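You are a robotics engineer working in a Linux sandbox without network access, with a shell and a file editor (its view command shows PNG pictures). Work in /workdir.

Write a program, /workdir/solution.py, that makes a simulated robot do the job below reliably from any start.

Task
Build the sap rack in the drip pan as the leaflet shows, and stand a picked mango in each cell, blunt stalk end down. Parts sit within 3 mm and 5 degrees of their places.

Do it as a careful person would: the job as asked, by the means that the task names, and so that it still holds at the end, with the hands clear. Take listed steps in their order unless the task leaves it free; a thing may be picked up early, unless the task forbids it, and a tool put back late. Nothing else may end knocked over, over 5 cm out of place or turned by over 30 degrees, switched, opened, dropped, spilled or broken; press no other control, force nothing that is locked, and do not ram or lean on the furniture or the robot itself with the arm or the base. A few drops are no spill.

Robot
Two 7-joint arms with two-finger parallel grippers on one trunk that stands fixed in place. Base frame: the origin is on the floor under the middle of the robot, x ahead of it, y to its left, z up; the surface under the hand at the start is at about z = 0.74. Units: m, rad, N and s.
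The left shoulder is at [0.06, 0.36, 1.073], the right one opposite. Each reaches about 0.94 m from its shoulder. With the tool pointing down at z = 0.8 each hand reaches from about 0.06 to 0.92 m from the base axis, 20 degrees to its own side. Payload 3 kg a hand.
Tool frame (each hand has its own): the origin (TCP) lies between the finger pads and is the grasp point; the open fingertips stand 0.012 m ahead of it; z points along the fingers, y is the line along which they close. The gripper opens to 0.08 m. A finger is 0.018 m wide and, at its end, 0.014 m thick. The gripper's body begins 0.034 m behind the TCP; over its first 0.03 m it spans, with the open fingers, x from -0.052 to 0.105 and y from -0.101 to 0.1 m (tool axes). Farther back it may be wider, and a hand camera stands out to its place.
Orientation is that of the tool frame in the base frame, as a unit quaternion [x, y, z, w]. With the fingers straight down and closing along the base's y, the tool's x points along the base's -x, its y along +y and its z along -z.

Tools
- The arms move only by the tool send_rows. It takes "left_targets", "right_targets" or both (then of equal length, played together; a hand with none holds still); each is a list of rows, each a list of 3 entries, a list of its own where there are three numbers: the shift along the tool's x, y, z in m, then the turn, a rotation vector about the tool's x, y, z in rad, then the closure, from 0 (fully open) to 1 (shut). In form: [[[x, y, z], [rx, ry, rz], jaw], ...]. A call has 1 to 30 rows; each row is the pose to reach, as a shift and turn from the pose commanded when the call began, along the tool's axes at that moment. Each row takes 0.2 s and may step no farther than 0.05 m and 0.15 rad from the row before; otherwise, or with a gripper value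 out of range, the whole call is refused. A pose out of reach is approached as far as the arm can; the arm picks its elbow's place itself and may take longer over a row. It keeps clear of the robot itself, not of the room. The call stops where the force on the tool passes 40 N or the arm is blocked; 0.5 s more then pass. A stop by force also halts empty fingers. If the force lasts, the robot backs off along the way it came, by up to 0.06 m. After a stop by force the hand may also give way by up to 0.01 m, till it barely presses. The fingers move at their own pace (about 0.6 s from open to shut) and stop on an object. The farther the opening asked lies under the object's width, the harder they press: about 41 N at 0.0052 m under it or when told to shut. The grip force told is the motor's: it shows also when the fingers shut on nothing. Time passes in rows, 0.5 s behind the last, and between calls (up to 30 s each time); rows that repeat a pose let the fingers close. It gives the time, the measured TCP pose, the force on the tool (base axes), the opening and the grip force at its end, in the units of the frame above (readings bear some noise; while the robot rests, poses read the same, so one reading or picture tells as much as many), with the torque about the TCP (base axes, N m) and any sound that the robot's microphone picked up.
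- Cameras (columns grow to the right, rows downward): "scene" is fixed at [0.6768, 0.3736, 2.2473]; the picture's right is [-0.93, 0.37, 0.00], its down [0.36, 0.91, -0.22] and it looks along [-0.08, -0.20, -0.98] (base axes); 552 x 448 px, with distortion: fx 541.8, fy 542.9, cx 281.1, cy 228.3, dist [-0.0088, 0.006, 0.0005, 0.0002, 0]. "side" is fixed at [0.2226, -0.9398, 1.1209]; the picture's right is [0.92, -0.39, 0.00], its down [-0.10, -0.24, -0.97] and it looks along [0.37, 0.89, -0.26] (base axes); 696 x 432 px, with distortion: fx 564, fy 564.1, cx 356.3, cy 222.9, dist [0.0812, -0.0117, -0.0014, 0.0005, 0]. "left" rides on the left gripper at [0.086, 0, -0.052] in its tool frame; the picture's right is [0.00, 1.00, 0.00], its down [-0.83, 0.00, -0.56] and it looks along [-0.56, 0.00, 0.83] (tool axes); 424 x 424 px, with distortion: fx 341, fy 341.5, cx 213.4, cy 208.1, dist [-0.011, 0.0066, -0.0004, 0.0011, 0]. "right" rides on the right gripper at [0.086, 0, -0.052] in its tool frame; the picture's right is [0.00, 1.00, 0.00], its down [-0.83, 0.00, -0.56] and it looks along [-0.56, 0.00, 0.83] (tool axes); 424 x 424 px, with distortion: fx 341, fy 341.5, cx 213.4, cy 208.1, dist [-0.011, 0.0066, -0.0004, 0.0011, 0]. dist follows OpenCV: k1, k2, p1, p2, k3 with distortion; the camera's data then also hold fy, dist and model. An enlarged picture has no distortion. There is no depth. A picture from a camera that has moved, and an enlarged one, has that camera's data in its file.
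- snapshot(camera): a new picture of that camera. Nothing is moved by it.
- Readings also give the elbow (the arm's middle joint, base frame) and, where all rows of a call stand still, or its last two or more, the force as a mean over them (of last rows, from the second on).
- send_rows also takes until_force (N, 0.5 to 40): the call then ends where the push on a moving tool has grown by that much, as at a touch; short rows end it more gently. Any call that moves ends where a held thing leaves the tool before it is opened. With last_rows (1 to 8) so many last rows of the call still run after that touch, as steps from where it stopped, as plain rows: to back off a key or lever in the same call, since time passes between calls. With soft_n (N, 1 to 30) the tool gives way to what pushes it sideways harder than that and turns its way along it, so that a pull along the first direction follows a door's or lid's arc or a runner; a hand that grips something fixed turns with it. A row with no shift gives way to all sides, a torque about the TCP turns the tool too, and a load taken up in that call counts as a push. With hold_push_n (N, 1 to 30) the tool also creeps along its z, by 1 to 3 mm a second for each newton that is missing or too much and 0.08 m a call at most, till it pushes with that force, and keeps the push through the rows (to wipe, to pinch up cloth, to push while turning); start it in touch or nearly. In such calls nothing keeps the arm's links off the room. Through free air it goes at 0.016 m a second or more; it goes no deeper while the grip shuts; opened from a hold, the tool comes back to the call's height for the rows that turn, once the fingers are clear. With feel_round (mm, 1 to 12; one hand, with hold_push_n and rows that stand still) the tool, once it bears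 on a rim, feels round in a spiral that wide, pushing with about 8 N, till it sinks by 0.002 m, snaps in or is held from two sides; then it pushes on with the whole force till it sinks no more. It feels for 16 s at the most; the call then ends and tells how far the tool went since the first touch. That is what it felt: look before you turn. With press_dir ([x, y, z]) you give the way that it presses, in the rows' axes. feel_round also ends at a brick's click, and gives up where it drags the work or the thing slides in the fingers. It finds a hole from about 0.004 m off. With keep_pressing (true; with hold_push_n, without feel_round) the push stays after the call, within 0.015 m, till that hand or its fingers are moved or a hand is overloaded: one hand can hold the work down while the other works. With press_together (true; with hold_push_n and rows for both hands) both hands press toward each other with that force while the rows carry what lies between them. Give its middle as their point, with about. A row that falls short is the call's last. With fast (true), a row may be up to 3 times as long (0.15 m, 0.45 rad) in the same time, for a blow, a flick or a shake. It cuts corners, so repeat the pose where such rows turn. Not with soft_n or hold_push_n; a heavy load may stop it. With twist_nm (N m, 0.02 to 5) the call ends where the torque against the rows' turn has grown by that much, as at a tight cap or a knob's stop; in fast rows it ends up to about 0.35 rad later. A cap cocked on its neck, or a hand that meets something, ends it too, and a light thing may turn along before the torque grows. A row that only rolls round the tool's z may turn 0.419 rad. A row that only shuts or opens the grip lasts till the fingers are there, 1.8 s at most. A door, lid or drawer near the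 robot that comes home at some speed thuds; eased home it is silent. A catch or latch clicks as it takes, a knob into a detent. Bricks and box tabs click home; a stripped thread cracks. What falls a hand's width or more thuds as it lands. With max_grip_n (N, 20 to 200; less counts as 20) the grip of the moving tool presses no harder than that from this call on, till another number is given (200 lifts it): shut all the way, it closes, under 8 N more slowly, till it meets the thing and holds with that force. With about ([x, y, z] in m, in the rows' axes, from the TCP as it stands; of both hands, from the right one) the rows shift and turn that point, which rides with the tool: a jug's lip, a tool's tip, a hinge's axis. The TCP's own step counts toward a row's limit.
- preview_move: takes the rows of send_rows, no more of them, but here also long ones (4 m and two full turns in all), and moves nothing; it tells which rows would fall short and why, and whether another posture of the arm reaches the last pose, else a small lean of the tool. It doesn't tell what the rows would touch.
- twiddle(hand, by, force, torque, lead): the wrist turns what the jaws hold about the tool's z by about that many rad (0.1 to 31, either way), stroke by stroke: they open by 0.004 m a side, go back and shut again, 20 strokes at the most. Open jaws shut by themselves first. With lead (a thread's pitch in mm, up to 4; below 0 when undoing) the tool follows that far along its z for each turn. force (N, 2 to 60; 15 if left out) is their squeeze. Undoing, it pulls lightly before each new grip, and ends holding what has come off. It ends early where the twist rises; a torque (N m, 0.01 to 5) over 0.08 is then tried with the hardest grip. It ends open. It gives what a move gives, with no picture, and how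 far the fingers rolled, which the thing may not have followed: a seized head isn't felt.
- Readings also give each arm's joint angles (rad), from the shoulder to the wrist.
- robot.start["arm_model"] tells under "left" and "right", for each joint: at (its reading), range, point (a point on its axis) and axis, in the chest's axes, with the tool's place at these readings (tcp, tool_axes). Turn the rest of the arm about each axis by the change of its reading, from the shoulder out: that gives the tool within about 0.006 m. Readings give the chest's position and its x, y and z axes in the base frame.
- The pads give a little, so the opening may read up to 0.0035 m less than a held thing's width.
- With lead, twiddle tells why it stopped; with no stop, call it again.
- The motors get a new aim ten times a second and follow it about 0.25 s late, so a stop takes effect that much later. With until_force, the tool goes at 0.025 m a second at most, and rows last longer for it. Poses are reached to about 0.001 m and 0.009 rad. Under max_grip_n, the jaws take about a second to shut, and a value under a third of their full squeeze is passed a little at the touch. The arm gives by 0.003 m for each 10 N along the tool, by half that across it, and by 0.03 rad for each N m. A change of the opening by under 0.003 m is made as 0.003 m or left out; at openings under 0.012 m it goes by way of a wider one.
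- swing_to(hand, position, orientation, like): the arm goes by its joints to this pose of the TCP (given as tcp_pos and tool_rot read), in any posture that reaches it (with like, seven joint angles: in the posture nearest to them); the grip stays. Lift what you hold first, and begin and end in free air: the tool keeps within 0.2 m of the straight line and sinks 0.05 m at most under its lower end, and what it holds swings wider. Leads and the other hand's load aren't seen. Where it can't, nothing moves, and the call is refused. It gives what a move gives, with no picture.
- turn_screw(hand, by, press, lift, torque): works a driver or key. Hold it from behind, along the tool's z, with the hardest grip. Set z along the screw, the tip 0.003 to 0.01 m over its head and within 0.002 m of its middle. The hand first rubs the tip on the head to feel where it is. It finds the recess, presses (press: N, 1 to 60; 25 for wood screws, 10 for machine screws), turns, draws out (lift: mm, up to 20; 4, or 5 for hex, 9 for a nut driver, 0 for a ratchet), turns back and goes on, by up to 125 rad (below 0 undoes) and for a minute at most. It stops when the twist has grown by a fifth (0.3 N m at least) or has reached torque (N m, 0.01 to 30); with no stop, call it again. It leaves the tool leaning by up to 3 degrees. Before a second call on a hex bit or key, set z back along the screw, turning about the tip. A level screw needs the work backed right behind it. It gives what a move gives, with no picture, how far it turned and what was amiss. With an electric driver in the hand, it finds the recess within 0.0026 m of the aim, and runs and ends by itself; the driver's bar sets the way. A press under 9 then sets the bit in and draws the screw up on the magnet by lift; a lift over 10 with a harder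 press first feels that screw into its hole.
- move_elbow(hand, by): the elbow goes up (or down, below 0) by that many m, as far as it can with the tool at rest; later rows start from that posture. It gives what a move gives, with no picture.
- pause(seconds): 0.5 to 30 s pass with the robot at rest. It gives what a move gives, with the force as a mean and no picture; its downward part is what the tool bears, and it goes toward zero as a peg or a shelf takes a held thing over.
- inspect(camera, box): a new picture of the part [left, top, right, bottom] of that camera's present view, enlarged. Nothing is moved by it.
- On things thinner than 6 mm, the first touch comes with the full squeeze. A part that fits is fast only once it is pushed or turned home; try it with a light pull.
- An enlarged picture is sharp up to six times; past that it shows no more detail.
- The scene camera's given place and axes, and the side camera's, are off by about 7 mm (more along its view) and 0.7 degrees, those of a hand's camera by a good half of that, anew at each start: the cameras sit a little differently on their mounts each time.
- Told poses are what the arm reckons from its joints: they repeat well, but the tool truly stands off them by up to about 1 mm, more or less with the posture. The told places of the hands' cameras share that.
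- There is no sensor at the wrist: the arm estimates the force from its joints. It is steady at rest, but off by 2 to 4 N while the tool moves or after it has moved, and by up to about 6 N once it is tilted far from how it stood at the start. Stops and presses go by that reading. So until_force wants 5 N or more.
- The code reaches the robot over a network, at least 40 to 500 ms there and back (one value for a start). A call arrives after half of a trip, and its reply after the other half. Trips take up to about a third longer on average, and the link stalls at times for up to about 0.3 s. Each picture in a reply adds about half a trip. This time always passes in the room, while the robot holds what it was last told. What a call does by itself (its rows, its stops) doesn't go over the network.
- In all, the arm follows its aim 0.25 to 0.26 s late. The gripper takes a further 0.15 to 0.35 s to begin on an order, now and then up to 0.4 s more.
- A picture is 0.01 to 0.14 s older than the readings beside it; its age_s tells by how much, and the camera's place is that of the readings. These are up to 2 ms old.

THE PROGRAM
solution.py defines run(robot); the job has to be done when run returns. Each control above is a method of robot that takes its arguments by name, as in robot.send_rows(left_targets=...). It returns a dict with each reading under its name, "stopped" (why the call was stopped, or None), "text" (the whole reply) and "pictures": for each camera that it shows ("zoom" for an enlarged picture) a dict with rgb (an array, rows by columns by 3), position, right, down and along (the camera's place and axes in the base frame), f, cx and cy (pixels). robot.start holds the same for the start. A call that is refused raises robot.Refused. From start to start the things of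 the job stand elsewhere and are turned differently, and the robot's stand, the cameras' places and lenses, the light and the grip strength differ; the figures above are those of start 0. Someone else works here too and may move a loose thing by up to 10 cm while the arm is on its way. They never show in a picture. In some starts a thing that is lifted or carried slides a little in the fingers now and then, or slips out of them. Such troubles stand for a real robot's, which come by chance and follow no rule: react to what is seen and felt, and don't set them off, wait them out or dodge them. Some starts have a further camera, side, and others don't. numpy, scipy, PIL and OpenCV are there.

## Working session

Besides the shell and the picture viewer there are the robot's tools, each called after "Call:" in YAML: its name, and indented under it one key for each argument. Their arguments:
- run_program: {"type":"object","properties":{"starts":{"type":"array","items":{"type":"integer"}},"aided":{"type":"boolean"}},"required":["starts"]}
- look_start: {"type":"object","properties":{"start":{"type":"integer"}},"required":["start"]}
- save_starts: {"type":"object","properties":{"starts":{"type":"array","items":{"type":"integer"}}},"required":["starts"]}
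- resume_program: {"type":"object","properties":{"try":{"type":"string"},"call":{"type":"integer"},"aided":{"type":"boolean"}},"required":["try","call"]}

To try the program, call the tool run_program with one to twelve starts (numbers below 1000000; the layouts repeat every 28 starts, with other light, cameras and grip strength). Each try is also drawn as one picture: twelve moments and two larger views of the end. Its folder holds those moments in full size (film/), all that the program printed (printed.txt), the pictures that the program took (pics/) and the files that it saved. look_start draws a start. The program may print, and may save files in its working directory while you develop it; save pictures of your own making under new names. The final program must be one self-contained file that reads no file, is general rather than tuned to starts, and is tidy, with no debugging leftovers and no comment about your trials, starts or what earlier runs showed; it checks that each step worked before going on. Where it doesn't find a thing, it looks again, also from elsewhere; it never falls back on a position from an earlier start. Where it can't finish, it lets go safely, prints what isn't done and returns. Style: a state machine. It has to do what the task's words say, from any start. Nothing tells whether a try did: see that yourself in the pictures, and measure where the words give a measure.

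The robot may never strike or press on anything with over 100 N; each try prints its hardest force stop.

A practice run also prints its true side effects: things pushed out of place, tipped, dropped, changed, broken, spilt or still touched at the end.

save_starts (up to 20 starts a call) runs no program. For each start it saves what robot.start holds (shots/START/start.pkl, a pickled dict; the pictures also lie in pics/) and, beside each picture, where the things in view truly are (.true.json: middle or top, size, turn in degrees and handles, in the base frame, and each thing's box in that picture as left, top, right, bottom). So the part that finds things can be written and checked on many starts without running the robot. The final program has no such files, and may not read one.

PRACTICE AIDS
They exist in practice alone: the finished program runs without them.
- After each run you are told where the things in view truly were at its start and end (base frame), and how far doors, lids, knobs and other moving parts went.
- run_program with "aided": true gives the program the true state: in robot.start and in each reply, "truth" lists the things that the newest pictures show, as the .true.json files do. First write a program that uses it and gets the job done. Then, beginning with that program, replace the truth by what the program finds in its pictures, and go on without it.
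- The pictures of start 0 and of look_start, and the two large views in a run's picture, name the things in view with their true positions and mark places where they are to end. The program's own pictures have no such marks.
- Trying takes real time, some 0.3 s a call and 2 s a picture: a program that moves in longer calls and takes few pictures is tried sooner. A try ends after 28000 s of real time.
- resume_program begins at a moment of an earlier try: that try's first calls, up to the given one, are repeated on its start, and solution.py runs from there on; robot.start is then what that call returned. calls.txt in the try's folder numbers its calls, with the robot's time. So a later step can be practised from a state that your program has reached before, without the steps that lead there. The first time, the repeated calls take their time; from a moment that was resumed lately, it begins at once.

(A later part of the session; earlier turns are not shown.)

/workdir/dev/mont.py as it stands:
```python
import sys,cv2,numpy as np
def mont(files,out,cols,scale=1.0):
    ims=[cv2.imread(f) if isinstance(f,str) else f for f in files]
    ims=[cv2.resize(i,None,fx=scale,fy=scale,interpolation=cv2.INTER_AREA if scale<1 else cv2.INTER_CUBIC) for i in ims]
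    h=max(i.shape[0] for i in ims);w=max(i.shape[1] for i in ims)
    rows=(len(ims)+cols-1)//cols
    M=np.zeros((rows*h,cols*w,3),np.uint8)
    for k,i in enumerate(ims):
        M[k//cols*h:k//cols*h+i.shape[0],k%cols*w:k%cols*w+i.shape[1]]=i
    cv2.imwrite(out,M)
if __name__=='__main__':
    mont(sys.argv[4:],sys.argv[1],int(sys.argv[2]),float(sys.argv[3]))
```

```bash
cd /workdir; cat src/f_job.py
```

```text
# ---------------------------------------------------------------- the job

CERTAIN, SURE, UNSURE, FAINT = 0.55, 0.45, 0.3, 0.15    # shares of a thing's outline that a fit has confirmed
IN_STORE = leeway(2, 0.5, 0.3, 1.5, 0.3, 0.5)
IN_RACK = leeway(2, 2, 3, 2, 2, 2)
IN_PLACE = leeway(0.7, 0.7, 0.7, 0.5, 0.5, 0.5)
IN_SLOTS = leeway(0.01, 0.3, 3, 0.01, 2, 0.1)
LYING = leeway(10, 10, 0.5, 0.2, 0.5, 8)
ANYHOW = leeway(5, 5, 5, 10, 10, 10)
UNMOVED = leeway(1.5, 1.5, 0.4, 0.1, 0.1, 0.4)
IN_HAND = {MANGO: leeway(3, 1, 3, 3, 5, 3), ROD: leeway(2, 0.15, 1, 0.01, 2, 0.2)}
BY_ITS_EDGES = leeway(2, 2, 2, 3, 2, 5)
FLAT_IN_HAND = leeway(2, 0.15, 2, 0.3, 2, 0.2)


def seat_of(body):
    """The number of the seat that a thing in the pan's frame sits well in, or None."""
    for seat, frame in enumerate(body.kind.seats):
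        middle = body.kind.corners.mean(axis=0)
        off = apply(body.frame, middle) - apply(frame, middle)
        along, across = (body.frame[:3, :2] * frame[:3, :2]).sum(axis=0)
        if body.kind is MANGO:
            sits = abs(off[:2]).max() < 18 * MM and abs(off[2]) < 12 * MM and along > np.cos(28 * DEG)
        elif body.kind is ROD:
            sits = np.linalg.norm(off) < 4.5 * MM and abs(along) > np.cos(1.4 * DEG)
        else:
            sits = np.linalg.norm(off) < 3 * MM and min(abs(along), abs(across)) > np.cos(4.5 * DEG)
        if sits:
            return seat
    return None


class State(Enum):
    SURVEY = auto()
    CALIBRATE = auto()
    TAKE_STOCK = auto()
    CHOOSE = auto()
    APPROACH = auto()
    GRASP = auto()
    DRAG = auto()
    HAND_OVER = auto()
    CARRY = auto()
    INSERT = auto()
    LAY_DOWN = auto()
    RELEASE = auto()
    CHECK = auto()
    INSPECT = auto()
    RECOVER = auto()
    FINISH = auto()
    DONE = auto()


class Job:
    """The state machine. Each state is the method of its name and gives the next state."""
    MOST_SETBACKS, MOST_PLANS = 12, 50

    def __init__(self, robot):
        self.arms = Link(robot).arms
        self.room = Room(self.arms)
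        self.plan = self.backdrop = None
        self.views = []
        self.doubtful = []      # loose things that the rack may wall in
        self.amiss = []         # parts that sit badly under others
        self.calibrated = self.watching = False
        self.setbacks = self.plans = self.failed_inserts = 0

    def run(self):
        state = State.SURVEY
        while state is not State.DONE:
            try:
                state = getattr(self, state.name.lower())()
            except Setback as setback:
                print(f"{state.name.lower()}: {setback}")
                self.setbacks += 1
                state = State.RECOVER if self.setbacks <= self.MOST_SETBACKS else State.FINISH

    @property
    def pan(self):
        return self.room.pan

    @property
    def free_arms(self):
        return [arm for arm in self.arms if not arm.riders]

    def take_turn(self, arm):
        """Get the other arm out of this one's way. If this one hems it in, this one makes room first."""
        try:
            self.room.park(arm.other)
        except NoWay:
            self.room.park(arm)
            self.room.park(arm.other)

    # ------------------------------------------------------------ finding things

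    def survey(self):
        """Look the table over from above, from other places after each setback, and find what stands on it."""
        self.views = []
        wander = 0.04 * np.sin(self.setbacks * np.array([2.0, 1.3, 0]))
        spots = [(0.45, 0.36), (0.72, 0.36), (0.72, 0.1), (0.45, 0.1)]
        if len(self.free_arms) == 1:
            spots += [(0.45, -0.16), (0.72, -0.16)]
        for arm in self.free_arms[::-1]:
            self.take_turn(arm)
            arm.set_opening(arm.WIDE if self.calibrated else arm.HALF_OPEN)
            tools = [arm.aim(turn(y=12 * DEG) @ POINT_DOWN, wander + (x, arm.side * y, TABLE), 0.56) for x, y in spots]
            views = [arm.look() for tool in tools if self.room.visit(arm, [tool])]
            if not views:
                raise Setback(f"the {arm.name} camera can't be brought over the table")
            if not self.calibrated:
                arm.cast = colour_cast([view.picture for view in views])
                for view in views:
                    view.classify()
                find_mount(views)
            self.views += views
        if self.calibrated:
            return State.TAKE_STOCK
        self.room.bodies, table = [], TableMap(self.views)
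        for kind in FIXTURES:
            self.find_fixture(kind, table)
        return State.CALIBRATE

    def best_views(self, body, count=2):
        def off_centre(view):
            return np.linalg.norm(view.project(body.corners)[0] - view.centre + (0, 40), axis=1).max()

        return sorted(self.views, key=off_centre)[:count]

    def lock_on(self, body, views):
        """Fit a thing that is roughly placed on the table. Its parallel edges can be mistaken for each other."""
        search(body, nearby(body, 15 * MM, 6 * DEG, 3 * MM), views, self.room.bodies)
        starts = [body.frame @ shift(x * MM) for x in ((0, -6, 6) if body.kind is PAN else (0,))]
        return best_fit(body, ON_TABLE, starts, views, self.room.bodies)

    def find_fixture(self, kind, table):
        """Find the pan, the leaflet or a store with its parts, anywhere on the table."""
        body = Body(kind, np.eye(4))
        body.riders = [Body(part, frame, body) for part, frame in STORES.get(kind, ())]
        yaws = np.arange(*{PAN: (0, 180), LEAFLET: (-120, -60)}.get(kind, (0, 360)), 3) * DEG
        results = []
        for x, y, yaw in table.find(*FOOTPRINTS[kind], 3, yaws, apart=0.02):
            body.frame = level(x, y, TABLE, yaw)
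            results.append((self.lock_on(body, self.best_views(body)), body.frame))
        share, body.frame = max(results, key=lambda result: result[0], default=(0, body.frame))
        if share < UNSURE:
            raise Setback(f"the {kind.name} was not found")
        self.room.bodies += [body] + body.riders

    def calibrate(self):
        """Find how each camera sits on its hand, from all round the parts that wait near it."""
        stores = self.room.all(STAND) + self.room.all(REST)
        for arm in self.arms:
            self.take_turn(arm)
            store = max(stores, key=lambda body: arm.side * body.pose[1, 3])
            views = []
            for roll in (-70, 0, 70):
                tools = [arm.aim(turn(z=(roll + extra) * DEG) @ turn(y=12 * DEG) @ POINT_DOWN,
                                 store.pose[:3, 3] + 0.04 * UP, 0.3) for extra in (0, -0.4 * roll)]
                if any(self.room.visit(arm, [tool]) for tool in tools):
                    views.append(arm.look())
            if not views:
                raise Setback(f"the {arm.name} camera can't be brought over the {store.kind.name}")
            for reaches in (COARSE, ROUGH, ROUGH, ROUGH):
                search(store, nearby(store, 8 * MM, 2 * DEG, 2 * MM), views, self.room.bodies)
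                if fit({store: ON_TABLE}, views, self.room.bodies, reaches, calibrate=True)[store] > 0.7:
                    break
            views += [view for view in self.views if view.arm is arm]
            shares = fit({store: ON_TABLE, self.pan: ON_TABLE}, views, self.room.bodies, calibrate=True)
            if shares[store] < SURE:
                raise Setback(f"the {arm.name} camera could not be calibrated")
        self.calibrated = True
        return State.TAKE_STOCK

    def take_stock(self):
        """Find everything in the survey's views: where it was before or, failing that, where it can have got to."""
        room, table = self.room, TableMap(self.views)
        for kind in FIXTURES:
            self.follow_fixture(*room.all(kind))
        rack_views = self.close_views(self.pan)
        self.examine_rack(rack_views)
        for body in [body for kind in LEAFLET_ORDER for body in room.loose(kind)]:
            if body.base is None or (body.base not in self.arms + [self.pan]
                                     and self.find_in_slot(body, self.best_views(body)) < SURE):
                room.forget(body)
        self.find_mangoes(table, (0,))
        self.find_in_rack(rack_views)
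        for kind in filter(room.missing, PARTS):
            self.find_parts(kind, rack_views + self.close_views(room.store_of(kind)))
        self.find_mangoes(table, (0.09, 0.06, 0.03))
        self.doubtful = [body for kind in LEAFLET_ORDER for body in room.loose(kind)]
        return State.CHOOSE

    def follow_fixture(self, body):
        """Find a thing again that may have been pushed aside. An empty store can't be told from the table."""
        if not body.pieces():
            return
        before = body.frame
        results = [(self.lock_on(body, self.best_views(body)), body.frame)]
        if results[0][0] < SURE:
            body.frame = before
            search(body, nearby(body, 0.13, 45 * DEG, 8 * MM), self.best_views(body), self.room.bodies)
            results.append((self.lock_on(body, self.best_views(body)), body.frame))
        share, body.frame = max(results, key=lambda result: result[0])
        if share < UNSURE:
            body.frame = before
            if body.kind not in STORES:
                raise Setback(f"the {body.kind.name} was not found")

    def find_in_slot(self, body, views):
        """Measure a part in its slot of a store, and give the share."""
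        places = slid(body, body.pose, 45 * MM, 0, 0) if body.kind is ROD else rocked(body)
        return trace(body, IN_STORE, places, views, self.room.bodies)

    def find_parts(self, kind, close_views):
        """Find missing parts in the slots of their store or, with more proof, wherever they have fallen."""
        room, leaflet = self.room, self.room.all(LEAFLET)[0]
        while room.missing(kind):
            found = []
            for frame in room.empty_slots(kind):
                body = Body(kind, frame, room.store_of(kind))
                share = self.find_in_slot(body, self.best_views(body) + close_views)
                if share > SURE:
                    found.append((share + 0.1, body))
            views = self.views + close_views
            for frame in (RodHunt(views, room.bodies) if kind is ROD else Hunt(kind, views, room.bodies)).best():
                body = Body(kind, frame)
                share = fit({body: ANYHOW}, self.best_views(body) + close_views, room.bodies)[body]
                body.frame = shift(z=max(TABLE - body.corners[:, 2].min(), 0)) @ body.frame
                if (share > (UNSURE if kind is ROD else CERTAIN)
                        and distances(body.middle[None], 0, leaflet.slabs, floor=0) > 0.01):
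                    found.append((share, body))
            if not found:
                return
            room.add(max(found, key=lambda result: result[0])[1])

    def find_in_rack(self, views):
        """Find what has fallen into a seat of the step at hand."""
        room = self.room
        for kind in room.steps_left()[:1]:
            for seat in room.free_seats(kind):
                body = Body(kind, kind.seats[seat], self.pan)
                if kind is MANGO and room.missing(kind):
                    best_fit(body, ANYHOW, [goal.frame for goal in room.seat_goals(kind, [seat])[::2]],
                             views, room.bodies)
                needed = SURE if kind is MANGO else CERTAIN
                if room.missing(kind) and self.review(body, views) > needed and room.is_new(body):
                    room.add(body)

    def find_mangoes(self, table, rises):
        """Find the mangoes that lie on the table or, having fallen on something, so far above it."""
        footprint, height = FOOTPRINTS[MANGO]
        for rise in rises:
            for x, y, yaw in table.find(footprint, height + rise, 12, np.arange(0, 180, 10) * DEG):
                body = Body(MANGO, shift(z=rise) @ lying_mango(x, y, yaw, False))
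                if (self.room.missing(MANGO) and distances(body.middle[None], 0, self.room.slabs(), floor=0) > 0.01
                        and self.identify(body, self.best_views(body), tilted=rise > 0) > SURE):
                    self.room.add(body)

    def identify(self, mango, views, tilted=False):
        """Find which way round a mango lies, near where it is thought to be. Gives the share."""
        scene, start, starts = self.room.bodies, mango.frame, []
        for end, flipped in product((0, np.pi), (False, True)):
            mango.frame = lying_mango(*start[:2, 3], heading(start) + end, flipped)
            frames, shifts, blur = nearby(mango, 24 * MM, 45 * DEG, 4 * MM)
            if tilted:
                frames = [pose(frame[:3, :3], start[:3, 3]) @ turn(y=pitch)
                          for frame in frames[::3] for pitch in span(75 * DEG, 15 * DEG)]
                shifts = grid(*[span(18 * MM, 6 * MM)] * 3)
            search(mango, (frames, shifts, blur), views, scene)
            starts.append(mango.frame)
        return best_fit(mango, ANYHOW if tilted else LYING, starts, views, scene)

    def close_views(self, body):
        """Views of the pan or a store from over each of its two sides, by the hand that is free and nearest."""
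        arm = max(self.free_arms, key=lambda arm: arm.side * body.pose[1, 3])
        self.take_turn(arm)
        arm.set_opening(arm.WIDE)
        return [arm.look() for side in (-1, 1) if self.room.overlook(arm, body, side)]

    def examine_rack(self, views):
        """Measure the pan and what is in it, but for the rods that were seen to go in: they hardly show."""
        room, self.amiss = self.room, []
        if not views or self.lock_on(self.pan, views) < SURE:
            raise Setback("the drip pan is not seen where it was")
        for body in [body for body in self.pan.riders if body.kind is not ROD or body.seat is None]:
            seat, frame = body.seat, body.frame
            gone = self.review(body, views) < (CERTAIN if seat is None else FAINT)
            if seat is not None and room.locked(body.kind):
                if gone or body.seat is None:
                    self.amiss.append(body)
                body.seat, body.frame = seat, frame
            elif gone:
                room.forget(body)

    def review(self, body, views):
        """Measure a thing in the rack, and give the share. Only a clear sight changes what is thought of it."""
        before = body.frame
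        if body.kind is MANGO:
            freedom, places = ANYHOW, leaning(body)
        elif body.kind is ROD:
            freedom, places = IN_SLOTS, slid(body, body.pose, 0, 35 * MM, 13 * DEG)
        else:
            freedom, places = IN_RACK, slid(body, body.pose, 15 * MM, 20 * MM, 9 * DEG)
        share = trace(body, freedom, places, views, self.room.bodies)
        if share <= SURE:
            body.frame = before
        elif body.seat is None or body.kind not in FLAT_PARTS or self.has_moved(body, before, views):
            body.seat = seat_of(body)
< truncated lines 308-320 >
...hought to be."""
        before = body.frame
        if fit({body: freedom}, views, self.room.bodies)[body] < (UNSURE + SURE) / 2:
            body.frame = before
            raise Setback(f"the {body.kind.name} is not where it was")
        for view in views:
            view.told = view.tool

    # ------------------------------------------------------------ planning

    def choose(self):
        """Plan the next step of the leaflet; but first deal with what is held, has fallen or would be walled in."""
        room, self.plan = self.room, None
        self.plans += 1
        kinds = room.steps_left()
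        if not kinds:
            return State.INSPECT
        if self.plans > self.MOST_PLANS:
            return State.FINISH
        for body in [body for arm in self.arms for body in arm.riders]:
            if body.kind is kinds[0] and self.failed_inserts < 2:
                self.plan = room.next_move(body.kind)
            self.plan = (self.plan or room.detour(body, room.free_seats(body.kind))
                         or room.plan(body, room.spare_places(body)))
            if not self.plan and body.kind not in FLAT_PARTS:
                raise Setback(f"there is no way to put the {body.kind.name} down")
            return State.CARRY if self.plan else State.HAND_OVER
        fallen = sorted((body for kind in PARTS for body in room.all(kind) if body.base is None),
                        key=lambda body: -body.middle[2])
        self.plan = next(filter(None, map(room.rescue, fallen)), None)
        if self.plan:
            return State.APPROACH
        if not room.loose(kinds[0]):
            raise Setback(f"one {kinds[0].name} is missing")
        self.doubtful = [body for body in self.doubtful if body.kind in kinds[1:]
                         and room.cost_to_seat(body, room.free_seats(body.kind)) > 2 * AWKWARD]
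        detours = (room.detour(body, room.free_seats(body.kind)) for body in self.doubtful)
        self.plan = next(filter(None, detours), None) or room.next_move(kinds[0])
        if not self.plan:
            raise Setback(f"there is no way to bring the next {kinds[0].name} to the rack")
        return State.APPROACH

    # ------------------------------------------------------------ taking a thing

    def approach(self):
        """Come down over the thing, measuring it on the way. If it lies otherwise than planned, plan anew."""
        arm, body, grip = self.plan.arm, self.plan.body, self.plan.grip
        planned = body.pose
        self.take_turn(arm)
        arm.set_opening(grip.width + grip.play)
        self.room.travel(arm, self.plan.over_thing)
        for height in (HOVER, 0.05):
            arm.glide(grip.on(body, height))
            self.measure_target(body, [arm.look((body.base or body).corners)])
            distance, angle = gap(planned, body.pose)
            if distance > 10 * MM or angle > 10 * DEG or not arm.reaches(grip.on(body)):
                arm.glide(shift(z=HOVER - height) @ arm.pose)
                return State.CHOOSE
        return State.GRASP if grip.width else State.DRAG

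    def measure_target(self, body, views):
        """Measure the thing that is about to be taken, with as much leeway as its place gives it."""
        scene = self.room.bodies
        if body.base:
            self.confirm(body.base, ON_TABLE, views)
        if body.kind is ROD:
            if body.base is not self.pan:   # in the rack, it shows no more from above than the slots tell
                fit({body: IN_STORE}, views, scene, FINE)
        elif body.base and body.base is not self.pan:
            if self.find_in_slot(body, views) < CERTAIN:
                raise Setback(f"the {body.kind.name} is not in its slot")
        elif body.kind in FLAT_PARTS:
            self.confirm(body, IN_RACK if body.base else ANYHOW, views)
        elif body.base or body.pose[2, 3] > TABLE + 0.03:
            self.confirm(body, ANYHOW, views)
        else:
            if body.kind is MANGO and fit({body: LYING}, views, scene)[body] < 0.7:
                self.identify(body, views)
            self.confirm(body, LYING, views)

    def grasp(self):
        """Close the fingers on the thing and lift it straight out."""
        arm, body, grip = self.plan.arm, self.plan.body, self.plan.grip
        tool, lifted, near, high = (grip.on(body, height) for height in (0, 0.025, 0.04, HOVER))
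        arm.settle(near)
        arm.glide(tool, 5 * MM, until_force=TOUCH)
        arm.settle(tool)
        arm.take(body, grip)
        self.failed_inserts = 0
        arm.glide(lifted, 5 * MM, until_force=2 * TOUCH)
        arm.glide(high)
        return State.CARRY if self.plan.goal else State.HAND_OVER

    def drag(self):
        """Press the shut fingertips on a fallen part, draw it out into the open and look where it has got to."""
        arm, body, grip = self.plan.arm, self.plan.body, self.plan.grip
        arm.glide(grip.on(body, 0.02))
        if not arm.line(grip.on(body, -0.01), 2.5 * MM, until_force=TOUCH):
            raise Setback(f"the fingertips did not meet the {body.kind.name}")
        arm.line(self.plan.goal.pose @ inverse(body.pose) @ arm.pose, 4 * MM, hold_push_n=TOUCH)
        arm.glide(shift(z=HOVER) @ arm.pose)
        return State.SURVEY

    def hand_over(self):
        """Pass a part that can't be put anywhere as it is held to the other hand, which takes it by its faces."""
        (body,) = [body for arm in self.arms for body in arm.riders]
        giver, taker, grip = body.base, body.base.other, self.room.second_grip(body)
        self.take_turn(giver)
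        taker.set_opening(grip.width + 2 * grip.play)
        self.room.meet(body, grip)
        for back in (HOVER, 0.05):
            taker.glide(grip.on(body) @ shift(z=-back), 0.01)
            places = slid(body, giver.pose, 10 * MM, 5 * MM, 30 * DEG)
            if not giver.holds or trace(body, BY_ITS_EDGES, places, [taker.look()], self.room.bodies) < UNSURE:
                raise Setback(f"the {body.kind.name} is not seen in the {giver.name} hand")
        taker.settle(grip.on(body) @ shift(z=-0.03))
        taker.glide(grip.on(body), 5 * MM, until_force=TOUCH)
        taker.take(body, grip)
        self.failed_inserts = 0
        self.withdraw(giver)
        return State.CHOOSE

    # ------------------------------------------------------------ placing it

    def tool_at_goal(self, height=0.0):
        return shift(z=height) @ self.plan.goal.pose @ inverse(self.plan.body.frame)

    def look_at_load(self):
        """Pictures of the thing in the hand and of its goal, from that hand and from the watching one."""
        arm, body, goal = self.plan.arm, self.plan.body, self.plan.goal
        views = [arm.look()]
        if self.watching:
            views.append(arm.other.look(np.r_[body.corners, apply(goal.pose, body.kind.corners)], 0.04))
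        return views

    def telling(self, views):
        """A rod mirrors what is round it: its outline shows only in how it changes the watcher's picture."""
        if self.plan.body.kind is not ROD:
            return views
        return [view.changes(self.backdrop) for view in views if view.arm is not self.plan.arm]

    def keep_hold(self):
        """See that the load is still between the fingers."""
        arm, body = self.plan.arm, self.plan.body
        if not arm.holds:
            raise Setback(f"the {body.kind.name} has slipped out of the fingers")
        if body.kind is MANGO:
            arm.tighten()

    def measure_load(self):
        """Find how the thing lies in the fingers, and where its goal is."""
        arm, body, goal = self.plan.arm, self.plan.body, self.plan.goal
        self.keep_hold()
        views = self.look_at_load()
        if goal.base.pieces() and (self.watching or body.kind is not MANGO):
            self.confirm(goal.base, UNMOVED, views)
        views = self.telling(views)
        load = Body(GRIPPED_MANGO if body.kind is MANGO else body.kind, body.frame, arm)
        scene = [other for other in self.room.bodies if other is not body]
        places = slid(load, arm.pose, 20 * MM, 15 * MM, (81 if body.kind is MANGO else 45) * DEG)
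        if views and trace(load, IN_HAND.get(body.kind, FLAT_IN_HAND), places, views, scene) > UNSURE:
            body.frame = load.frame

    def carry(self):
        """Bring the thing over its goal. If it has shifted in the fingers, plan anew."""
        arm, body, goal = self.plan.arm, self.plan.body, self.plan.goal
        self.keep_hold()
        self.take_turn(arm)
        self.room.travel(arm, self.plan.over_goal)
        arm.glide(self.tool_at_goal(HOVER))
        if goal.base is None:
            return State.LAY_DOWN
        self.watching = self.room.watch(arm, apply(goal.pose, body.kind.corners).mean(axis=0))
        if body.kind is ROD:
            self.backdrop = self.look_at_load()[-1]
            return State.INSERT
        self.measure_load()
        distance, angle = gap(inverse(body.frame), self.plan.grip.frame)
        return State.CHOOSE if distance > 5 * MM or angle > 5 * DEG else State.INSERT

    def insert(self):
        """Lower the thing into its place; where it lands on an edge, try again a little aside."""
        arm, body, goal = self.plan.arm, self.plan.body, self.plan.goal
        entry = body.kind.entry
        self.failed_inserts += 1
        for aside in (0, 1, -1, 2, -2):
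            arm.glide(self.tool_at_goal(entry + 8 * MM))
            self.measure_load()
            place = goal.pose @ shift(aside * MM * (body.kind is not MANGO))
            arm.settle(shift(z=entry + 4 * MM) @ place @ inverse(body.frame))
            way = [place @ step for step in body.kind.way_in if goal.base is self.pan]
            if all(map(self.lower, way + [shift(z=-0.7 * MM) @ place])):
                return State.RELEASE
            arm.glide(shift(z=0.01) @ arm.pose, 5 * MM)
        raise Setback(f"the {body.kind.name} does not go into its place")

    def lower(self, place):
        """Lead the load to this pose till it meets something. Gives whether it got down far enough."""
        arm, body = self.plan.arm, self.plan.body
        arm.line(place @ inverse(body.frame), 2.5 * MM, until_force=TOUCH)
        return body.pose[2, 3] - place[2, 3] < (7 if body.kind is MANGO else 2.7) * MM

    def lay_down(self):
        """Lower a mango onto the table. If it hangs tilted, the table turns it back between the fingers."""
        arm, tool = self.plan.arm, self.tool_at_goal()
        self.keep_hold()
        arm.line(shift(z=-2 * MM) @ tool, 5 * MM, until_force=TOUCH)
        if gap(arm.pose, tool)[0] > 16 * MM:
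            raise Setback("the mango does not come to lie on the table")
        return State.RELEASE

    def release(self):
        """Open the fingers and draw them straight up."""
        arm, body, goal = self.plan.arm, self.plan.body, self.plan.goal
        body.rebase(goal.base)
        body.seat = goal.seat
        self.doubtful = [other for other in self.doubtful if other is not body]
        if goal.seat is None or body.kind is not MANGO:
            body.pose = goal.resting
        arm.set_opening(arm.opening + 0.01)
        arm.glide(shift(z=0.04) @ arm.pose, 5 * MM, until_force=TOUCH)
        arm.glide(shift(z=HOVER - 0.04) @ arm.pose)
        return State.CHECK if goal.base is self.pan else State.CHOOSE

    def check(self):
        """See that the thing sits in its seat. If it sits badly, it counts as loose and is taken again."""
        arm, body = self.plan.arm, self.plan.body
        views = self.look_at_load()
        self.take_turn(arm)
        if self.room.overlook(arm, self.pan):
            views.insert(0, arm.look())
        self.confirm(self.pan, UNMOVED, views)
        views = self.telling(views)
        if views and self.review(body, views) < UNSURE:
            body.seat = None
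            raise Setback(f"the {body.kind.name} is not seen in its place")
        return State.CHOOSE

    # ------------------------------------------------------------ trouble and the end

    def inspect(self):
        """See that all still sits as it should."""
        self.examine_rack(self.close_views(self.pan))
        if any(self.room.missing(kind) for kind in LEAFLET_ORDER):
            raise Setback("something has left the rack")
        return State.CHOOSE if self.room.steps_left() else State.FINISH

    def recover(self):
        """Back away from the trouble, so as to look at everything anew."""
        if self.plan:
            self.plan.arm.grudges += [(posture, 2) for posture in (self.plan.over_thing, self.plan.over_goal)
                                      if posture is not None]
            self.plan = None
        for arm in self.arms:
            self.withdraw(arm)
        return State.SURVEY

    def withdraw(self, arm):
        """Forget a load that is gone, let go of anything else, and get clear of the other hand and the things."""
        if arm.riders and not arm.holds:
            self.room.forget(*arm.riders)
        if not arm.riders and arm.squeeze > 1.5:
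            arm.set_opening(arm.opening + 0.01)
        if not arm.riders and gap(arm.pose, arm.other.pose)[0] < 1.2 * HOVER:
            arm.line(arm.pose @ shift(z=-HOVER), 0.01, until_force=2 * TOUCH)
        rise = TABLE + 0.24 - arm.pose[2, 3]
        if rise > 0.01:
            arm.line(shift(z=min(rise, HOVER)) @ arm.pose, 0.01, until_force=2 * TOUCH)

    def set_down(self, arm, body):
        """Let go of a load once it rests on something: in a spare place, or anywhere on the table."""
        room = self.room
        self.take_turn(arm)
        plan = room.plan(body, room.spare_places(body))
        spare = [shift(z=HOVER) @ plan.goal.pose @ inverse(body.frame)] if plan else []
        anywhere = [pose(arm.pose[:3, :3], (x, y, TABLE + 2 * HOVER)) for x, y in room.free_spots(body)]
        any(room.visit(arm, tools) for tools in (spare, anywhere) if tools)
        drop = body.corners[:, 2].min() - TABLE + 0.02
        if not arm.line(shift(z=-drop) @ arm.pose, 5 * MM, until_force=TOUCH):
            raise Setback(f"there is nothing to set the {body.kind.name} down on")
        body.rebase(None)
        self.withdraw(arm)

    def finish(self):
        """Leave the hands empty and clear, and tell what is not done."""
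        for arm in self.arms:
            with suppress(Setback):
                self.withdraw(arm)
                for body in list(arm.riders):
                    self.set_down(arm, body)
        for arm in self.arms:
            with suppress(Setback):
                self.room.park(arm)
        undone = [kind.name for kind in LEAFLET_ORDER for _ in self.room.free_seats(kind)]
        undone += [body.kind.name for body in self.amiss]
        if undone:
            print(f"Not seen in place: {', '.join(undone)}.")
        else:
            print("The rack is built and the mangoes stand in it.")
        return State.DONE


def run(robot):
    Job(robot).run()
```

```bash
cd /workdir; ls runs | tail -20; ls runs/049_start167 runs/049_start167/film; ls runs/049_start167/pics | tail; cat runs/049_start167/printed.txt; ls dev; cat src/b_shapes.py | sed -n 1,312p | grep -n -i "mango" 
```

```text
048_start49
048_start50
048_start51
048_start52
048_start53
048_start54
048_start55
048_start56
049_start142
049_start143
049_start144
049_start145
049_start146
049_start147
049_start148
049_start149
049_start150
049_start151
049_start152
049_start167
runs/049_start167:
calls.txt
film
film.png
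pics
printed.txt
solution.py

runs/049_start167/film:
00_0s.png
01_54s.png
02_82s.png
03_143s.png
04_198s.png
05_278s.png
06_348s.png
07_484s.png
08_668s.png
09_888s.png
10_986s.png
11_1148s.png
646_zoom.json
646_zoom.png
647_zoom.json
647_zoom.png
650_zoom.json
650_zoom.png
654_zoom.json
654_zoom.png
657_zoom.json
657_zoom.png
carry: a thing has slipped out of the fingers
The rack is built and the mangoes stand in it.
b1.py
b2.py
b3.py
b4.py
b5.py
bundle_cam.pkl
bundle_tcp.pkl
core0.py
data.py
debug.py
ed.py
feas.py
fing0.pkl
fing1.pkl
geo0.py
kin0.py
lay.py
lib.py
libd.py
m.png
m1.py
m10.py
m11.py
m12.py
m13.py
m14.py
m15.py
m16.py
m17.py
m18.py
m19.py
m2.png
m2.py
m20.py
m21.py
m3.py
m4.py
m5.py
m6.py
m7.py
m8.py
m9.py
m_cam.png
m_tcp.png
mango.pkl
mg.py
mont.py
mounts.pkl
mov.py
o1.txt
o2.txt
p1.py
p2.py
p3.py
rep.py
res.py
rp.py
s1.py
s2.py
s3.py
s4.py
s5.py
s6.py
s7.py
sab.py
t1.py
t2.py
t3.py
t4.py
t5.py
t6.py
t7.py
t8.py
u1.py
u2.py
u3.py
u4.py
u5.py
vis0.py
x0.py
x1.py
x2.py
x3.py
x4.py
x9.py
xh.py
106:def mango_shape(squash=1.0):
107:    """A mango; its x points to the stalk, and a grip squashes it along y."""
234:MANGO = Kind("mango", whole(mango_shape()),
239:GRIPPED_MANGO = replace(MANGO, pieces=whole(mango_shape(squash=0.955)))
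260:LEAFLET_ORDER = PARTS + [MANGO]
263:def lying_mango(x, y, yaw, flipped):
```

```bash
cd /workdir; cat dev/rp.py; cat dev/rep.py; cat dev/debug.py; cat build.sh
```

```text
# compact report of runs:  python3 dev/rp.py 023
import sys,glob,re
for d in sorted(sum((glob.glob(f'runs/{p}*') for p in sys.argv[1:]),[]),key=lambda d:(d[:8],int(d.split('start')[1]))):
    try: L=open(d+'/debug.txt').read().split('\n')
    except FileNotFoundError: print(d,'no debug'); continue
    out=[];state=''
    for l in L:
        n=re.match(r'\[(\d+)\]',l); n=n.group(1) if n else ''
        if '== ' in l: state=l.split()[2]
        if ' plan ' in l:
            m=re.search(r'plan (\w)\w+ (?:\w+ )?(\w+) seat (\w+) cost ([\d.]+) lean (-?\d+) x (-?\d+) camx (\S+) az (-?\d+)',l)
            out.append(f'{m[2][:3]}{m[3][0]}{m[1]}'+(f'({m[5]},{m[6]},{"up" if m[7][0]=="-" else "un"},az{m[8]})' if m[2]=='mango' else ''))
        elif 'SETBACK' in l: out.append(f'!![{n}]{l.split("SETBACK")[1][:60]}!!')
        elif 'REFUSED' in l: out.append(f'ref[{n}]')
        elif 'stopped:' in l: out.append(f'~{state[:3]}')
        elif 'lean' in l and 'in pan' in l: out.append('L'+l.split('lean')[1].strip())
        elif 'OFFSEAT' in l: out.append(f'<[{n}]{l.split(chr(93),1)[1]}>')
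        elif 'NOWATCH' in l: out.append('NOWATCH')
        elif 'Traceback' in l: out.append('CRASH')
        elif 'NOTE' in l: out.append(f'<[{n}]{l.split("NOTE")[1]}>')
        elif 'TRUTH' in l: out.append('T:'+','.join(re.findall(r'mango [^;]* (t\d+ h\d+)',l)))
        elif re.search(r'fit\d+ ',l) and state in('carry','insert'):
            m=re.search(r'fit(\d+) (?:\w+ )?(\w+) share ([\d.]+) moved \[([^]]*)\]',l); v=[float(x) for x in m[4].split()]
            if max(map(abs,v[:3]))>2.5 or max(map(abs,v[3:]))>4 or float(m[3])<(0.25 if m[2]=='rod' else 0.42): out.append(f'{{f{m[1]} {m[2][:3]} {m[3]} '+','.join(f'{x:.0f}' for x in v)+'}')
    print(d[5:],' '.join(out)); print()
# offline: rebuild Views from a run's log
import sys; sys.path.insert(0,'/workdir/dev')
from lib import *
import pickle
from mont import mont
np.set_printoptions(precision=2,suppress=True,linewidth=200)
def v6(T):
    v=to_vector(T); return np.r_[v[:3]/MM,v[3:]/DEG]
class R: pass
def load(run):
    st,log=pickle.load(open(f'runs/{run}/log.pkl','rb'))
    r=R(); r.start=st; job=Job(r); link=job.arms[0].link; arms={a.name:a for a in job.arms}; views={}
    for i,(c,k,rep) in enumerate(log,1):
        if 'left_tcp_pos' in rep: link.readings=rep
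        if c=='inspect' and k['camera'] in arms: views[i]=View(next(iter(rep['pictures'].values())),arms[k['camera']])
    return job,views,log
class Replay:
    """A robot that gives the logged replies in order."""
    class Refused(Exception): pass
    def __init__(s,run):
        s.start,s.log=pickle.load(open(f'runs/{run}/log.pkl','rb')); s.i=0
    def __getattr__(s,name):
        def f(**k):
            while s.log[s.i][0]!=name and name=='inspect':
                s.i+=1
            if s.log[s.i][0]!=name: return next(r for c,_,r in s.log[s.i::-1] if 'left_tcp_pos' in r and c!='inspect')
            s.i+=1; return s.log[s.i-1][2]
        return f
def overlay(view,bodies,scene=(),fingers=False,scale=2):
    im=cv2.resize(np.ascontiguousarray(view.picture['rgb'][...,::-1]),None,fx=scale,fy=scale,interpolation=cv2.INTER_CUBIC)
    scene=list(scene)+[b for body in bodies for b in [body]+body.riders if b not in scene]
    sc=view.screens(scene)
    items=[(sh,view.place_of(b)@l,sc) for b in bodies for sh,l in b.pieces(without=bodies)]
    if fingers: items.append((finger_shape(view.opening)[0],view.tool,[]))
    for shape,fr,sc in items:
        e=view.edges(shape,fr,sc); m=view.match(shape,fr,sc,0.6*MM)
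        if m is None: continue
        for p,o,g in zip(e[1],e[3],m.confirmed):
            cv2.circle(im,tuple(int(round(x)) for x in (p+0.5)*scale-0.5),1 if scale>1 else 0,((0,255,0) if g else (0,0,255)) if o else (255,255,0),-1)
    return im

KINDS={k.name:k for k in (PLATE,ROD,RAIL,DIVIDER,MANGO,PAN,STAND,REST,LEAFLET)}; KINDS['mango*']=GRIPPED_MANGO
_cache={}
def refit(run,n):
    """job, free, views, scene as they were before fit number n of a run."""
    if run not in _cache:
        _cache.clear(); _cache[run]=pickle.load(open(f'runs/{run}/log.pkl','rb')),pickle.load(open(f'runs/{run}/fits.pkl','rb'))
    (st,log),fits=_cache[run]; F=fits[n]
    r=R(); r.start=st; job=Job(r); link=job.arms[0].link; arms={a.name:a for a in job.arms}
    for a in job.arms: a.mount,a.cast=F['arms'][a.name]
    def at(i):
        link.readings=next((rep for c,k,rep in log[i-1::-1] if 'left_tcp_pos' in rep),st)
    def view(i):
        at(i); v=View(next(iter(log[i-1][2]['pictures'].values())),arms[log[i-1][1]['camera']]); at(F['call']); return v
    views=[]
    for i,told in F['views']:
        v=view(i); v.told=v.tool=told; views.append(v)
    B=[Body(KINDS[k],f) for k,f,_,_ in F['bodies']]
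    for b,(_,_,base,seat) in zip(B,F['bodies']):
        b.seat=seat
        if base is not None: b.base=arms[base] if isinstance(base,str) else B[base]; b.base.riders.append(b)
    job.room.bodies=B; job.view=view; job.log=log
    return job,{B[i]:l for i,l in F['free'].items()},views,B


# ================================================================ debug hooks (never in the final build)
import pickle as _pickle, time as _time, os as _os, traceback as _tb
np.set_printoptions(precision=2, suppress=True, linewidth=200)
_D = dict(n=0, log=[], txt=[], calls=0, t0=_time.time(), truth={})
def _say(*a):
    _D['txt'].append(f"[{_D['calls']}] " + ' '.join(str(x) for x in a))
def _v(T):
    v = to_vector(T); return np.r_[v[:3] / MM, v[3:] / DEG]
def _overlay(view, bodies, scene):
    im = np.ascontiguousarray(view.picture['rgb'][..., ::-1]).copy()
    scene = list(scene) + [b for body in bodies for b in [body] + body.riders if b not in scene]
    sc = view.screens(scene)
    for body in bodies:
        for shape, local in body.pieces(without=bodies):
            fr = view.place_of(body) @ local
            e = view.edges(shape, fr, sc); m = view.match(shape, fr, sc, 0.6 * MM)
            if m is None: continue
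            for p, o, g in zip(e[1], e[3], m.confirmed):
                im[int(round(p[1])), int(round(p[0]))] = ((0, 255, 0) if g else (0, 0, 255)) if o else (255, 255, 0)
    return im
_fit = fit
def fit(free, views, scene, reaches=COARSE, calibrate=False):
    before = {b: b.frame for b in free}
    _ids = {id(b): i for i, b in enumerate(list(scene) + [b for b in free if b not in scene])}
    _D.setdefault('fits', {})[_D['n'] + 1] = dict(
        bodies=[(b.kind.name + ('*' if b.kind is GRIPPED_MANGO else ''), b.frame, getattr(b.base, 'name', None) or _ids.get(id(b.base)), b.seat) for b in list(scene) + [b for b in free if b not in scene]],
        free={_ids[id(b)]: l for b, l in free.items()}, views=[(v.call, v.told) for v in views], call=_D['calls'], reaches=reaches,
        arms={a.name: (a.mount, a.cast) for a in views[0].arm.link.arms})
    r = _fit(free, views, scene, reaches, calibrate)
    _D['n'] += 1
    for b in (free if _D.get('draw', True) or _D['job'].calibrated and len(_D['job'].room.all(PAN)) else ()):
        _say(f"fit{_D['n']} {b.kind.name} share {r[b]:.2f} moved", _v(inverse(before[b]) @ b.frame), 'at', b.pose[:3, 3] / MM, f"{heading(b.pose)/DEG:.1f}")
    if calibrate: _say('mount', views[0].arm.name, _v(inverse(Arm.MOUNT) @ views[0].arm.mount))
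    if free and _D.get('draw', True):
        _os.makedirs('dbg', exist_ok=True)
        cv2.imwrite(f"dbg/{_D['n']:03d}.png", np.hstack([_overlay(v, list(free), scene) for v in (views[:1] + views[1:][-1:])]))
    return r
_vinit = View.__init__
def _vi(self, picture, arm):
    self.call = _D['calls']; _vinit(self, picture, arm)
View.__init__ = _vi
_call = Link.call
def _logged(self, control, **k):
    _D['calls'] += 1
    try:
        r = _call(self, control, **k)
    except NoWay as e:
        _D['calls'] -= 1; _say('REFUSED', control, e); raise
    except Setback as e:
        _D['log'].append((control, k, self.readings)); _say('NOTE lost', control, *[(a.pose[:3, 3] / MM).round() for a in self.arms if a.riders], 'thud' if 'thud' in self.readings['text'] else ''); raise
    _D['log'].append((control, k, r))
    if r.get('stopped'): _say('stopped:', r['stopped'][:110])
    if 'sound' in r.get('text', '').lower() or 'heard' in r.get('text', '').lower(): _say('text:', r['text'][-200:])
    if control == 'send_rows':
        h = 'left' if 'left_targets' in k else 'right'
        if 'until_force' in k or k[h + '_targets'][-1][0] == [0, 0, 0]:
            _say(h, 'at', np.array(r[h + '_tcp_pos']) / MM, 'F', np.array(r[h + '_force']), 'w', r[h + '_gripper_width'], 'g', r[h + '_grip_force'])
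    return r
Link.call = _logged
def _wrap(name):
    f = getattr(Job, name)
    def g(self):
        _say('==', name, f"cpu {_time.process_time():.0f}s real {_time.time()-_D['t0']:.0f}s")
        _D['job'] = self
        _D['draw'] = name not in ('survey', 'take_stock')
        try: r = f(self)
        except Setback as e: _say('SETBACK', e); raise
        finally: open('debug.txt', 'w').write('\n'.join(_D['txt']) + '\n')
        if name == 'choose' and self.plan and not self.plan.goal:
            p = self.plan; _say('NOTE rescue', p.arm.name, p.body.kind.name, f'cost {p.cost:.1f}')
        elif name == 'choose' and self.plan and r is not State.FINISH:
            p = self.plan; _say('plan', p.arm.name, p.body.kind.name, 'seat', p.goal.seat, f'cost {p.cost:.1f}', 'lean', round(np.degrees(np.arcsin(p.grip.frame[0, 2]))), 'x', round(p.grip.frame[0, 3] / MM), 'camx', round(p.grip.frame[0, 0], 1), 'az', round(np.degrees(np.arctan2(p.goal.frame[1, 1], p.goal.frame[0, 1]))), p.over_goal)
        if name == 'check':
            b = self.plan.body
            if b.kind is MANGO: _say('mango in pan', b.frame[:3, 3] / MM, 'axis', b.frame[:3, 0], f'lean {np.degrees(np.arccos(-b.frame[2, 0])):.0f}')
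        if name in ('take_stock',):
            for b in self.room.bodies:
                _say('  ', b.kind.name, b.seat, b.pose[:3, 3] / MM, f"{heading(b.pose)/DEG:.1f}", f"up {b.pose[2,2]:.1f}")
        return r
    setattr(Job, name, g)
for _s in State:
    if _s is not State.DONE: _wrap(_s.name.lower())
_seat_of = seat_of
def seat_of(body):
    r = _seat_of(body); m = body.kind.corners.mean(axis=0)
    f = min(body.kind.seats, key=lambda f: np.linalg.norm(apply(f, m) - apply(body.frame, m)))
    _say('SEAT' if r is not None else 'OFFSEAT', body.kind.name, r, (apply(body.frame, m) - apply(f, m)) / MM, np.degrees(np.arccos(np.minimum(1, abs((body.frame[:3, :2] * f[:3, :2]).sum(axis=0))))))
    return r
_watch = Room.watch
def _w(self, holder, point):
    r = _watch(self, holder, point)
    if not r: _say('NOWATCH')
    return r
Room.watch = _w
def run(robot):
    try: Job(robot).run()
    except Exception: _say(_tb.format_exc()); raise
    finally:
        if 'truth' in robot.start:
            _T = robot.snapshot(camera='scene')['truth']
            _p = [t for t in _T if t['name'] == 'drip pan']
            if _p:
                _P = inverse(level(*_p[0]['centre'][:2], TABLE, _p[0]['yaw'] * DEG))
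                _say('TRUTH', '; '.join(f"{t['name'].split()[-1]} {np.round(apply(_P, t['centre']) / MM).astype(int)} y{(t['yaw'] - _p[0]['yaw'] + 180) % 360 - 180:.0f} t{t['tilt']} h{(t['foot_top_z'][1]-t['foot_top_z'][0])/MM:.0f}" for t in _T if t['name'].split()[-1] in ('plate', 'rod', 'rail', 'divider', 'mango')))
        open('debug.txt', 'w').write('\n'.join(_D['txt']) + '\n')
        _pickle.dump((robot.start, _D['log']), open('log.pkl', 'wb'))
        _pickle.dump(_D.get('fits'), open('fits.pkl', 'wb'))
#!/bin/bash
# ./build.sh [debug]
cd /workdir
cat src/[a-z]_*.py > dev/lib.py
if [ "$1" = debug ]; then cat src/[a-z]_*.py dev/debug.py > solution.py; else cat src/[a-z]_*.py > solution.py; fi
cat src/[a-z]_*.py dev/debug.py > dev/libd.py
python3 -c "import ast;ast.parse(open('solution.py').read())"
```

```bash
cd /workdir; sed -n 1,175p src/c_vision.py; tail -12 runs/049_start167/calls.txt | cut -c1-200; cat runs/049_start167/pics/657_zoom.json
```

```text
# ---------------------------------------------------------------- seeing

WOOD_CHROMA = np.array([0.18, -0.21])


def chroma(rgb):
    logs = np.log(rgb + 8)
    return logs[..., ::2] - logs[..., 1:2]


def colour_cast(pictures):
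    """How far a camera's colours are off, judged by the wood that fills most of its pictures."""
    values = np.concatenate([chroma(cv2.blur(p["rgb"].astype(np.float32), (3, 3))).reshape(-1, 2)
                             for p in pictures])
    warmth = values[:, 0] - values[:, 1]
    low, high = np.percentile(warmth, (45, 85))
    return np.median(values[(warmth > low) & (warmth < high)], axis=0) - WOOD_CHROMA


def lookup(image, pixels):
    """The image's values at an array of pixel places."""
    places = pixels.reshape(len(pixels), -1, 2).astype(np.float32)
    values = cv2.remap(image, places, None, cv2.INTER_LINEAR, borderMode=cv2.BORDER_REPLICATE)
    return values.reshape(pixels.shape[:-1] + image.shape[2:])


class View:
    """A picture of a hand's camera, with a map of the likelihood of each colour."""

    def __init__(self, picture, arm):
        self.arm, self.opening = arm, arm.opening
        self.told = self.tool = arm.pose
        self.hands = [(arm.pose, finger_shape(arm.opening)[1].blocks),
                      (arm.other.pose, finger_shape(arm.other.opening)[1].blocks),
                      (arm.other.pose, HAND_BLOCKS)]
        self.picture = picture
        self.focal = picture["f"]
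        self.centre = np.array([picture["cx"], picture["cy"]]) - 0.3
        self.rgb = cv2.GaussianBlur(picture["rgb"].astype(np.float32), (0, 0), 0.8)
        self.classify()

    def classify(self):
        red, blue = np.moveaxis(chroma(self.rgb) - self.arm.cast, -1, 0)
        warm, green, light = (red - blue) / 2, -(red + blue) / 2, self.rgb.mean(axis=2)
        grey = ramp(warm, 0.15, 0.09) * ramp(warm, -0.2, -0.12) * ramp(green, 0.14, 0.08)
        maps = dict(orange=ramp(warm, 0.32, 0.44), green=ramp(green, 0.08, 0.17),
                    blue=ramp(warm, -0.1, -0.26) * ramp(green, 0.16, 0.08),
                    grey=grey, steel=grey, pale=grey * ramp(light, 50, 70), dark=grey * ramp(light, 125, 50))
        maps["ivory"] = maps["pale"] * ramp(blue, 0, -0.06)
        self.maps = {name: values.astype(np.float32) for name, values in maps.items()}

    def changes(self, earlier):
        """This view with only what has come since an earlier one from the same place, taken for steel."""
        pixels = np.indices(self.rgb.shape[1::-1]).T
        before = lookup(earlier.rgb, (pixels - self.centre) / self.focal * earlier.focal + earlier.centre)
        before *= np.median((self.rgb + 8) / (before + 8), axis=(0, 1))
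        change = np.linalg.norm(self.rgb - before, axis=2)
        view, noise = copy(self), 2 * np.median(change)
        view.rgb, view.maps = 0 * self.rgb, dict(steel=ramp(change - noise, 2, 26).astype(np.float32))
        return view

    @property
    def camera(self):
        return self.tool @ self.arm.mount

    def place_of(self, body):
        """The body's pose at the time of this picture."""
        return self.tool @ body.frame if body.base is self.arm else body.pose

    def project(self, points):
        """Pixels and depths."""
        local = apply(inverse(self.camera), points)
        depth = np.maximum(local[..., 2], 1e-3)
        return local[..., :2] / depth[..., None] * self.focal + self.centre, depth

    def holds(self, pixels):
        return ((pixels > 3) & (pixels < np.array(self.rgb.shape[1::-1]) - 4)).all(axis=-1)

    def thin_lines(self):
        """A map of the thin grey things, both on other colours and on other shades of grey."""
        disc = cv2.getStructuringElement(cv2.MORPH_ELLIPSE, (15, 15))
        grey, light = self.maps["grey"], np.log(self.rgb.mean(axis=2) + 8)
        streaks = cv2.morphologyEx(light, cv2.MORPH_CLOSE, disc) - cv2.morphologyEx(light, cv2.MORPH_OPEN, disc)
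        lines = np.maximum(cv2.morphologyEx(grey, cv2.MORPH_TOPHAT, disc), grey * ramp(streaks, 0.1, 0.4))
        return lines * ramp(self.rgb.mean(axis=2), 20, 40)

    def unexplained(self, values, bodies):
        """A map without what these bodies take up. The pan's thin floor doesn't count."""
        taken = np.zeros(values.shape, np.uint8)
        for body in bodies:
            for frame, half, rounding in body.kind.slabs:
                corners = grid(*np.outer(half + rounding, (-1, 1)))
                pixels, depth = self.project(apply(self.place_of(body) @ frame, corners))
                if depth.min() > 0.02 and half[2] + rounding > 2 * MM:
                    cv2.fillConvexPoly(taken, cv2.convexHull(pixels.round().astype(np.int32)), 1)
        square = np.ones((3, 3))
        return cv2.morphologyEx(values * (1 - cv2.dilate(taken, square)), cv2.MORPH_OPEN, square)

    def screens(self, bodies):
        """The (pose, blocks) of all that can hide something in this picture."""
        found = list(self.hands)
        for body in bodies:
            found += [(self.place_of(body) @ local, shape.blocks)
                      for shape, local in body.kind.pieces if len(shape.blocks)]
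        return found

    def hidden(self, points, screens):
        """Which of the points lie behind the screens."""
        covered = np.zeros(len(points), bool)
        for frame, blocks in screens:
            back = inverse(frame)
            start = apply(back, points)
            way = apply(back, self.camera[:3, 3]) - start + 1e-9
            bounds = np.stack([blocks[..., 0].min(axis=0), blocks[..., 1].max(axis=0)], axis=-1)
            near = np.flatnonzero(rays_hit(start, way, bounds[None]) & ~covered)
            covered[near] = rays_hit(start[near], way[near], blocks)
        return covered

    def edges(self, shape, frame, screens):
        """Visible samples: points, pixels, outward normals, outline flags, weights, pixels per m."""
        points, along, outward, outline = shape.facing(apply(inverse(frame), self.camera[:3, 3]))
        world = apply(frame, points)
        pixels, depth = self.project(world)
        along, outward = (self.project(apply(frame, points + 1e-4 * way))[0] - pixels
                          for way in (along, unit(outward)))
        scale = self.focal / depth
        weight = np.minimum(np.linalg.norm(along, axis=1) / (1e-4 * scale), 1)
        normal = unit(along[:, ::-1] * (1, -1))
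        normal[(normal * outward).sum(axis=1) < 0] *= -1
        keep = self.holds(pixels) & (depth > 0.02) & (weight > 0.15)
        keep[keep] = ~self.hidden(world[keep], screens)
        return [a[keep] for a in (world, pixels, normal, outline, weight, scale)]

    def match(self, shape, frame, screens, reach):
        """Look across each visible sample, about `reach` far, for an edge of the shape's colour."""
        points, pixels, normal, outline, weight, scale = self.edges(shape, frame, screens)
        if not len(points):
            return None
        spread = np.maximum(reach * scale, 1.5)
        steps = span(min(1.5 * spread.max(), 60) + 3, 1.0)
        line = pixels[:, None] + steps[:, None] * normal[:, None]
        sideways = normal[:, None, ::-1] * (1, -1)
        profile = sum(lookup(self.rgb, line + k * sideways) for k in (-1.5, 0, 1.5)) / 3
        colour = lookup(self.maps[shape.colour], line)
        if shape.colour == "steel":     # it mirrors the table at its rim, and differs only in hue
            profile = np.dstack([profile, 80 * colour])
        slope = np.linalg.norm(np.gradient(profile, axis=1), axis=2)
        inside, outside = np.roll(colour, 2, axis=1), np.roll(colour, -2, axis=1)
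        evidence = np.where(outline[:, None], inside * (1 - 0.5 * outside), 0.7 * inside * outside)
        peak = (slope >= np.roll(slope, 1, 1)) & (slope > np.roll(slope, -1, 1)) & (slope > 2)
        peak[:, :2] = peak[:, -2:] = False
        merit = peak * slope / (slope + 10) * (0.1 + evidence)
        rows = np.arange(len(points))
        best = (merit * np.exp(-0.5 * (steps / spread[:, None]) ** 2)).argmax(axis=1)
        best = np.clip(best, 1, len(steps) - 2)
        before, at, after = (slope[rows, best + k] for k in (-1, 0, 1))
        fraction = 0.5 * (before - after) / np.minimum(before - 2 * at + after, -1e-6)
        miss = steps[best] + np.clip(fraction, -0.5, 0.5)
        tolerance = np.maximum(0.5 * reach * scale, 0.6)
        good = peak[rows, best] & (evidence[rows, best] > 0.25) & (abs(miss) < 2 * tolerance)
        camera = inverse(self.camera)
        local = apply(camera, points)
        pull = np.c_[normal, -(normal * local[:, :2]).sum(axis=1) / local[:, 2]] * scale[:, None]
        return Match(points, pull @ camera[:3, :3], miss,
                     merit[rows, best] * np.sqrt(weight) / (1 + (miss / tolerance) ** 2) ** 2,
                     weight * outline * (0.2 if shape.colour == "steel" else 1), good)


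def rays_hit(start, way, blocks):
    """Whether a block lies on the way from each start, leaving out its first bit."""
    enter = (blocks[None, :, :, 0] + 0.15 * MM - start[:, None]) / way[:, None]
    leave = (blocks[None, :, :, 1] - 0.15 * MM - start[:, None]) / way[:, None]
    first, last = np.minimum(enter, leave).max(axis=2), np.maximum(enter, leave).min(axis=2)
    return (np.minimum(last, 1) > np.maximum(first, 2.2 * MM / np.linalg.norm(way, axis=1)[:, None])).any(axis=1)

591 1117.8 s inspect
592 1121.8 s swing_to
593 1125.0 s swing_to
594 1125.4 s inspect
595 1128.3 s send_rows
596 1131.2 s swing_to
597 1133.9 s swing_to
598 1134.4 s inspect
599 1137.0 s swing_to
600 1139.4 s swing_to
601 1139.8 s inspect
602 1148.2 s swing_to
{"position": [0.4595, 0.294, 1.1006], "right": [0.9806, -0.1953, 0.0144], "down": [-0.1662, -0.7908, 0.5892], "along": [-0.1037, -0.5802, -0.8079], "f": 339.2, "cx": 213.9, "cy": 207.8, "age_s": 0.108}
```

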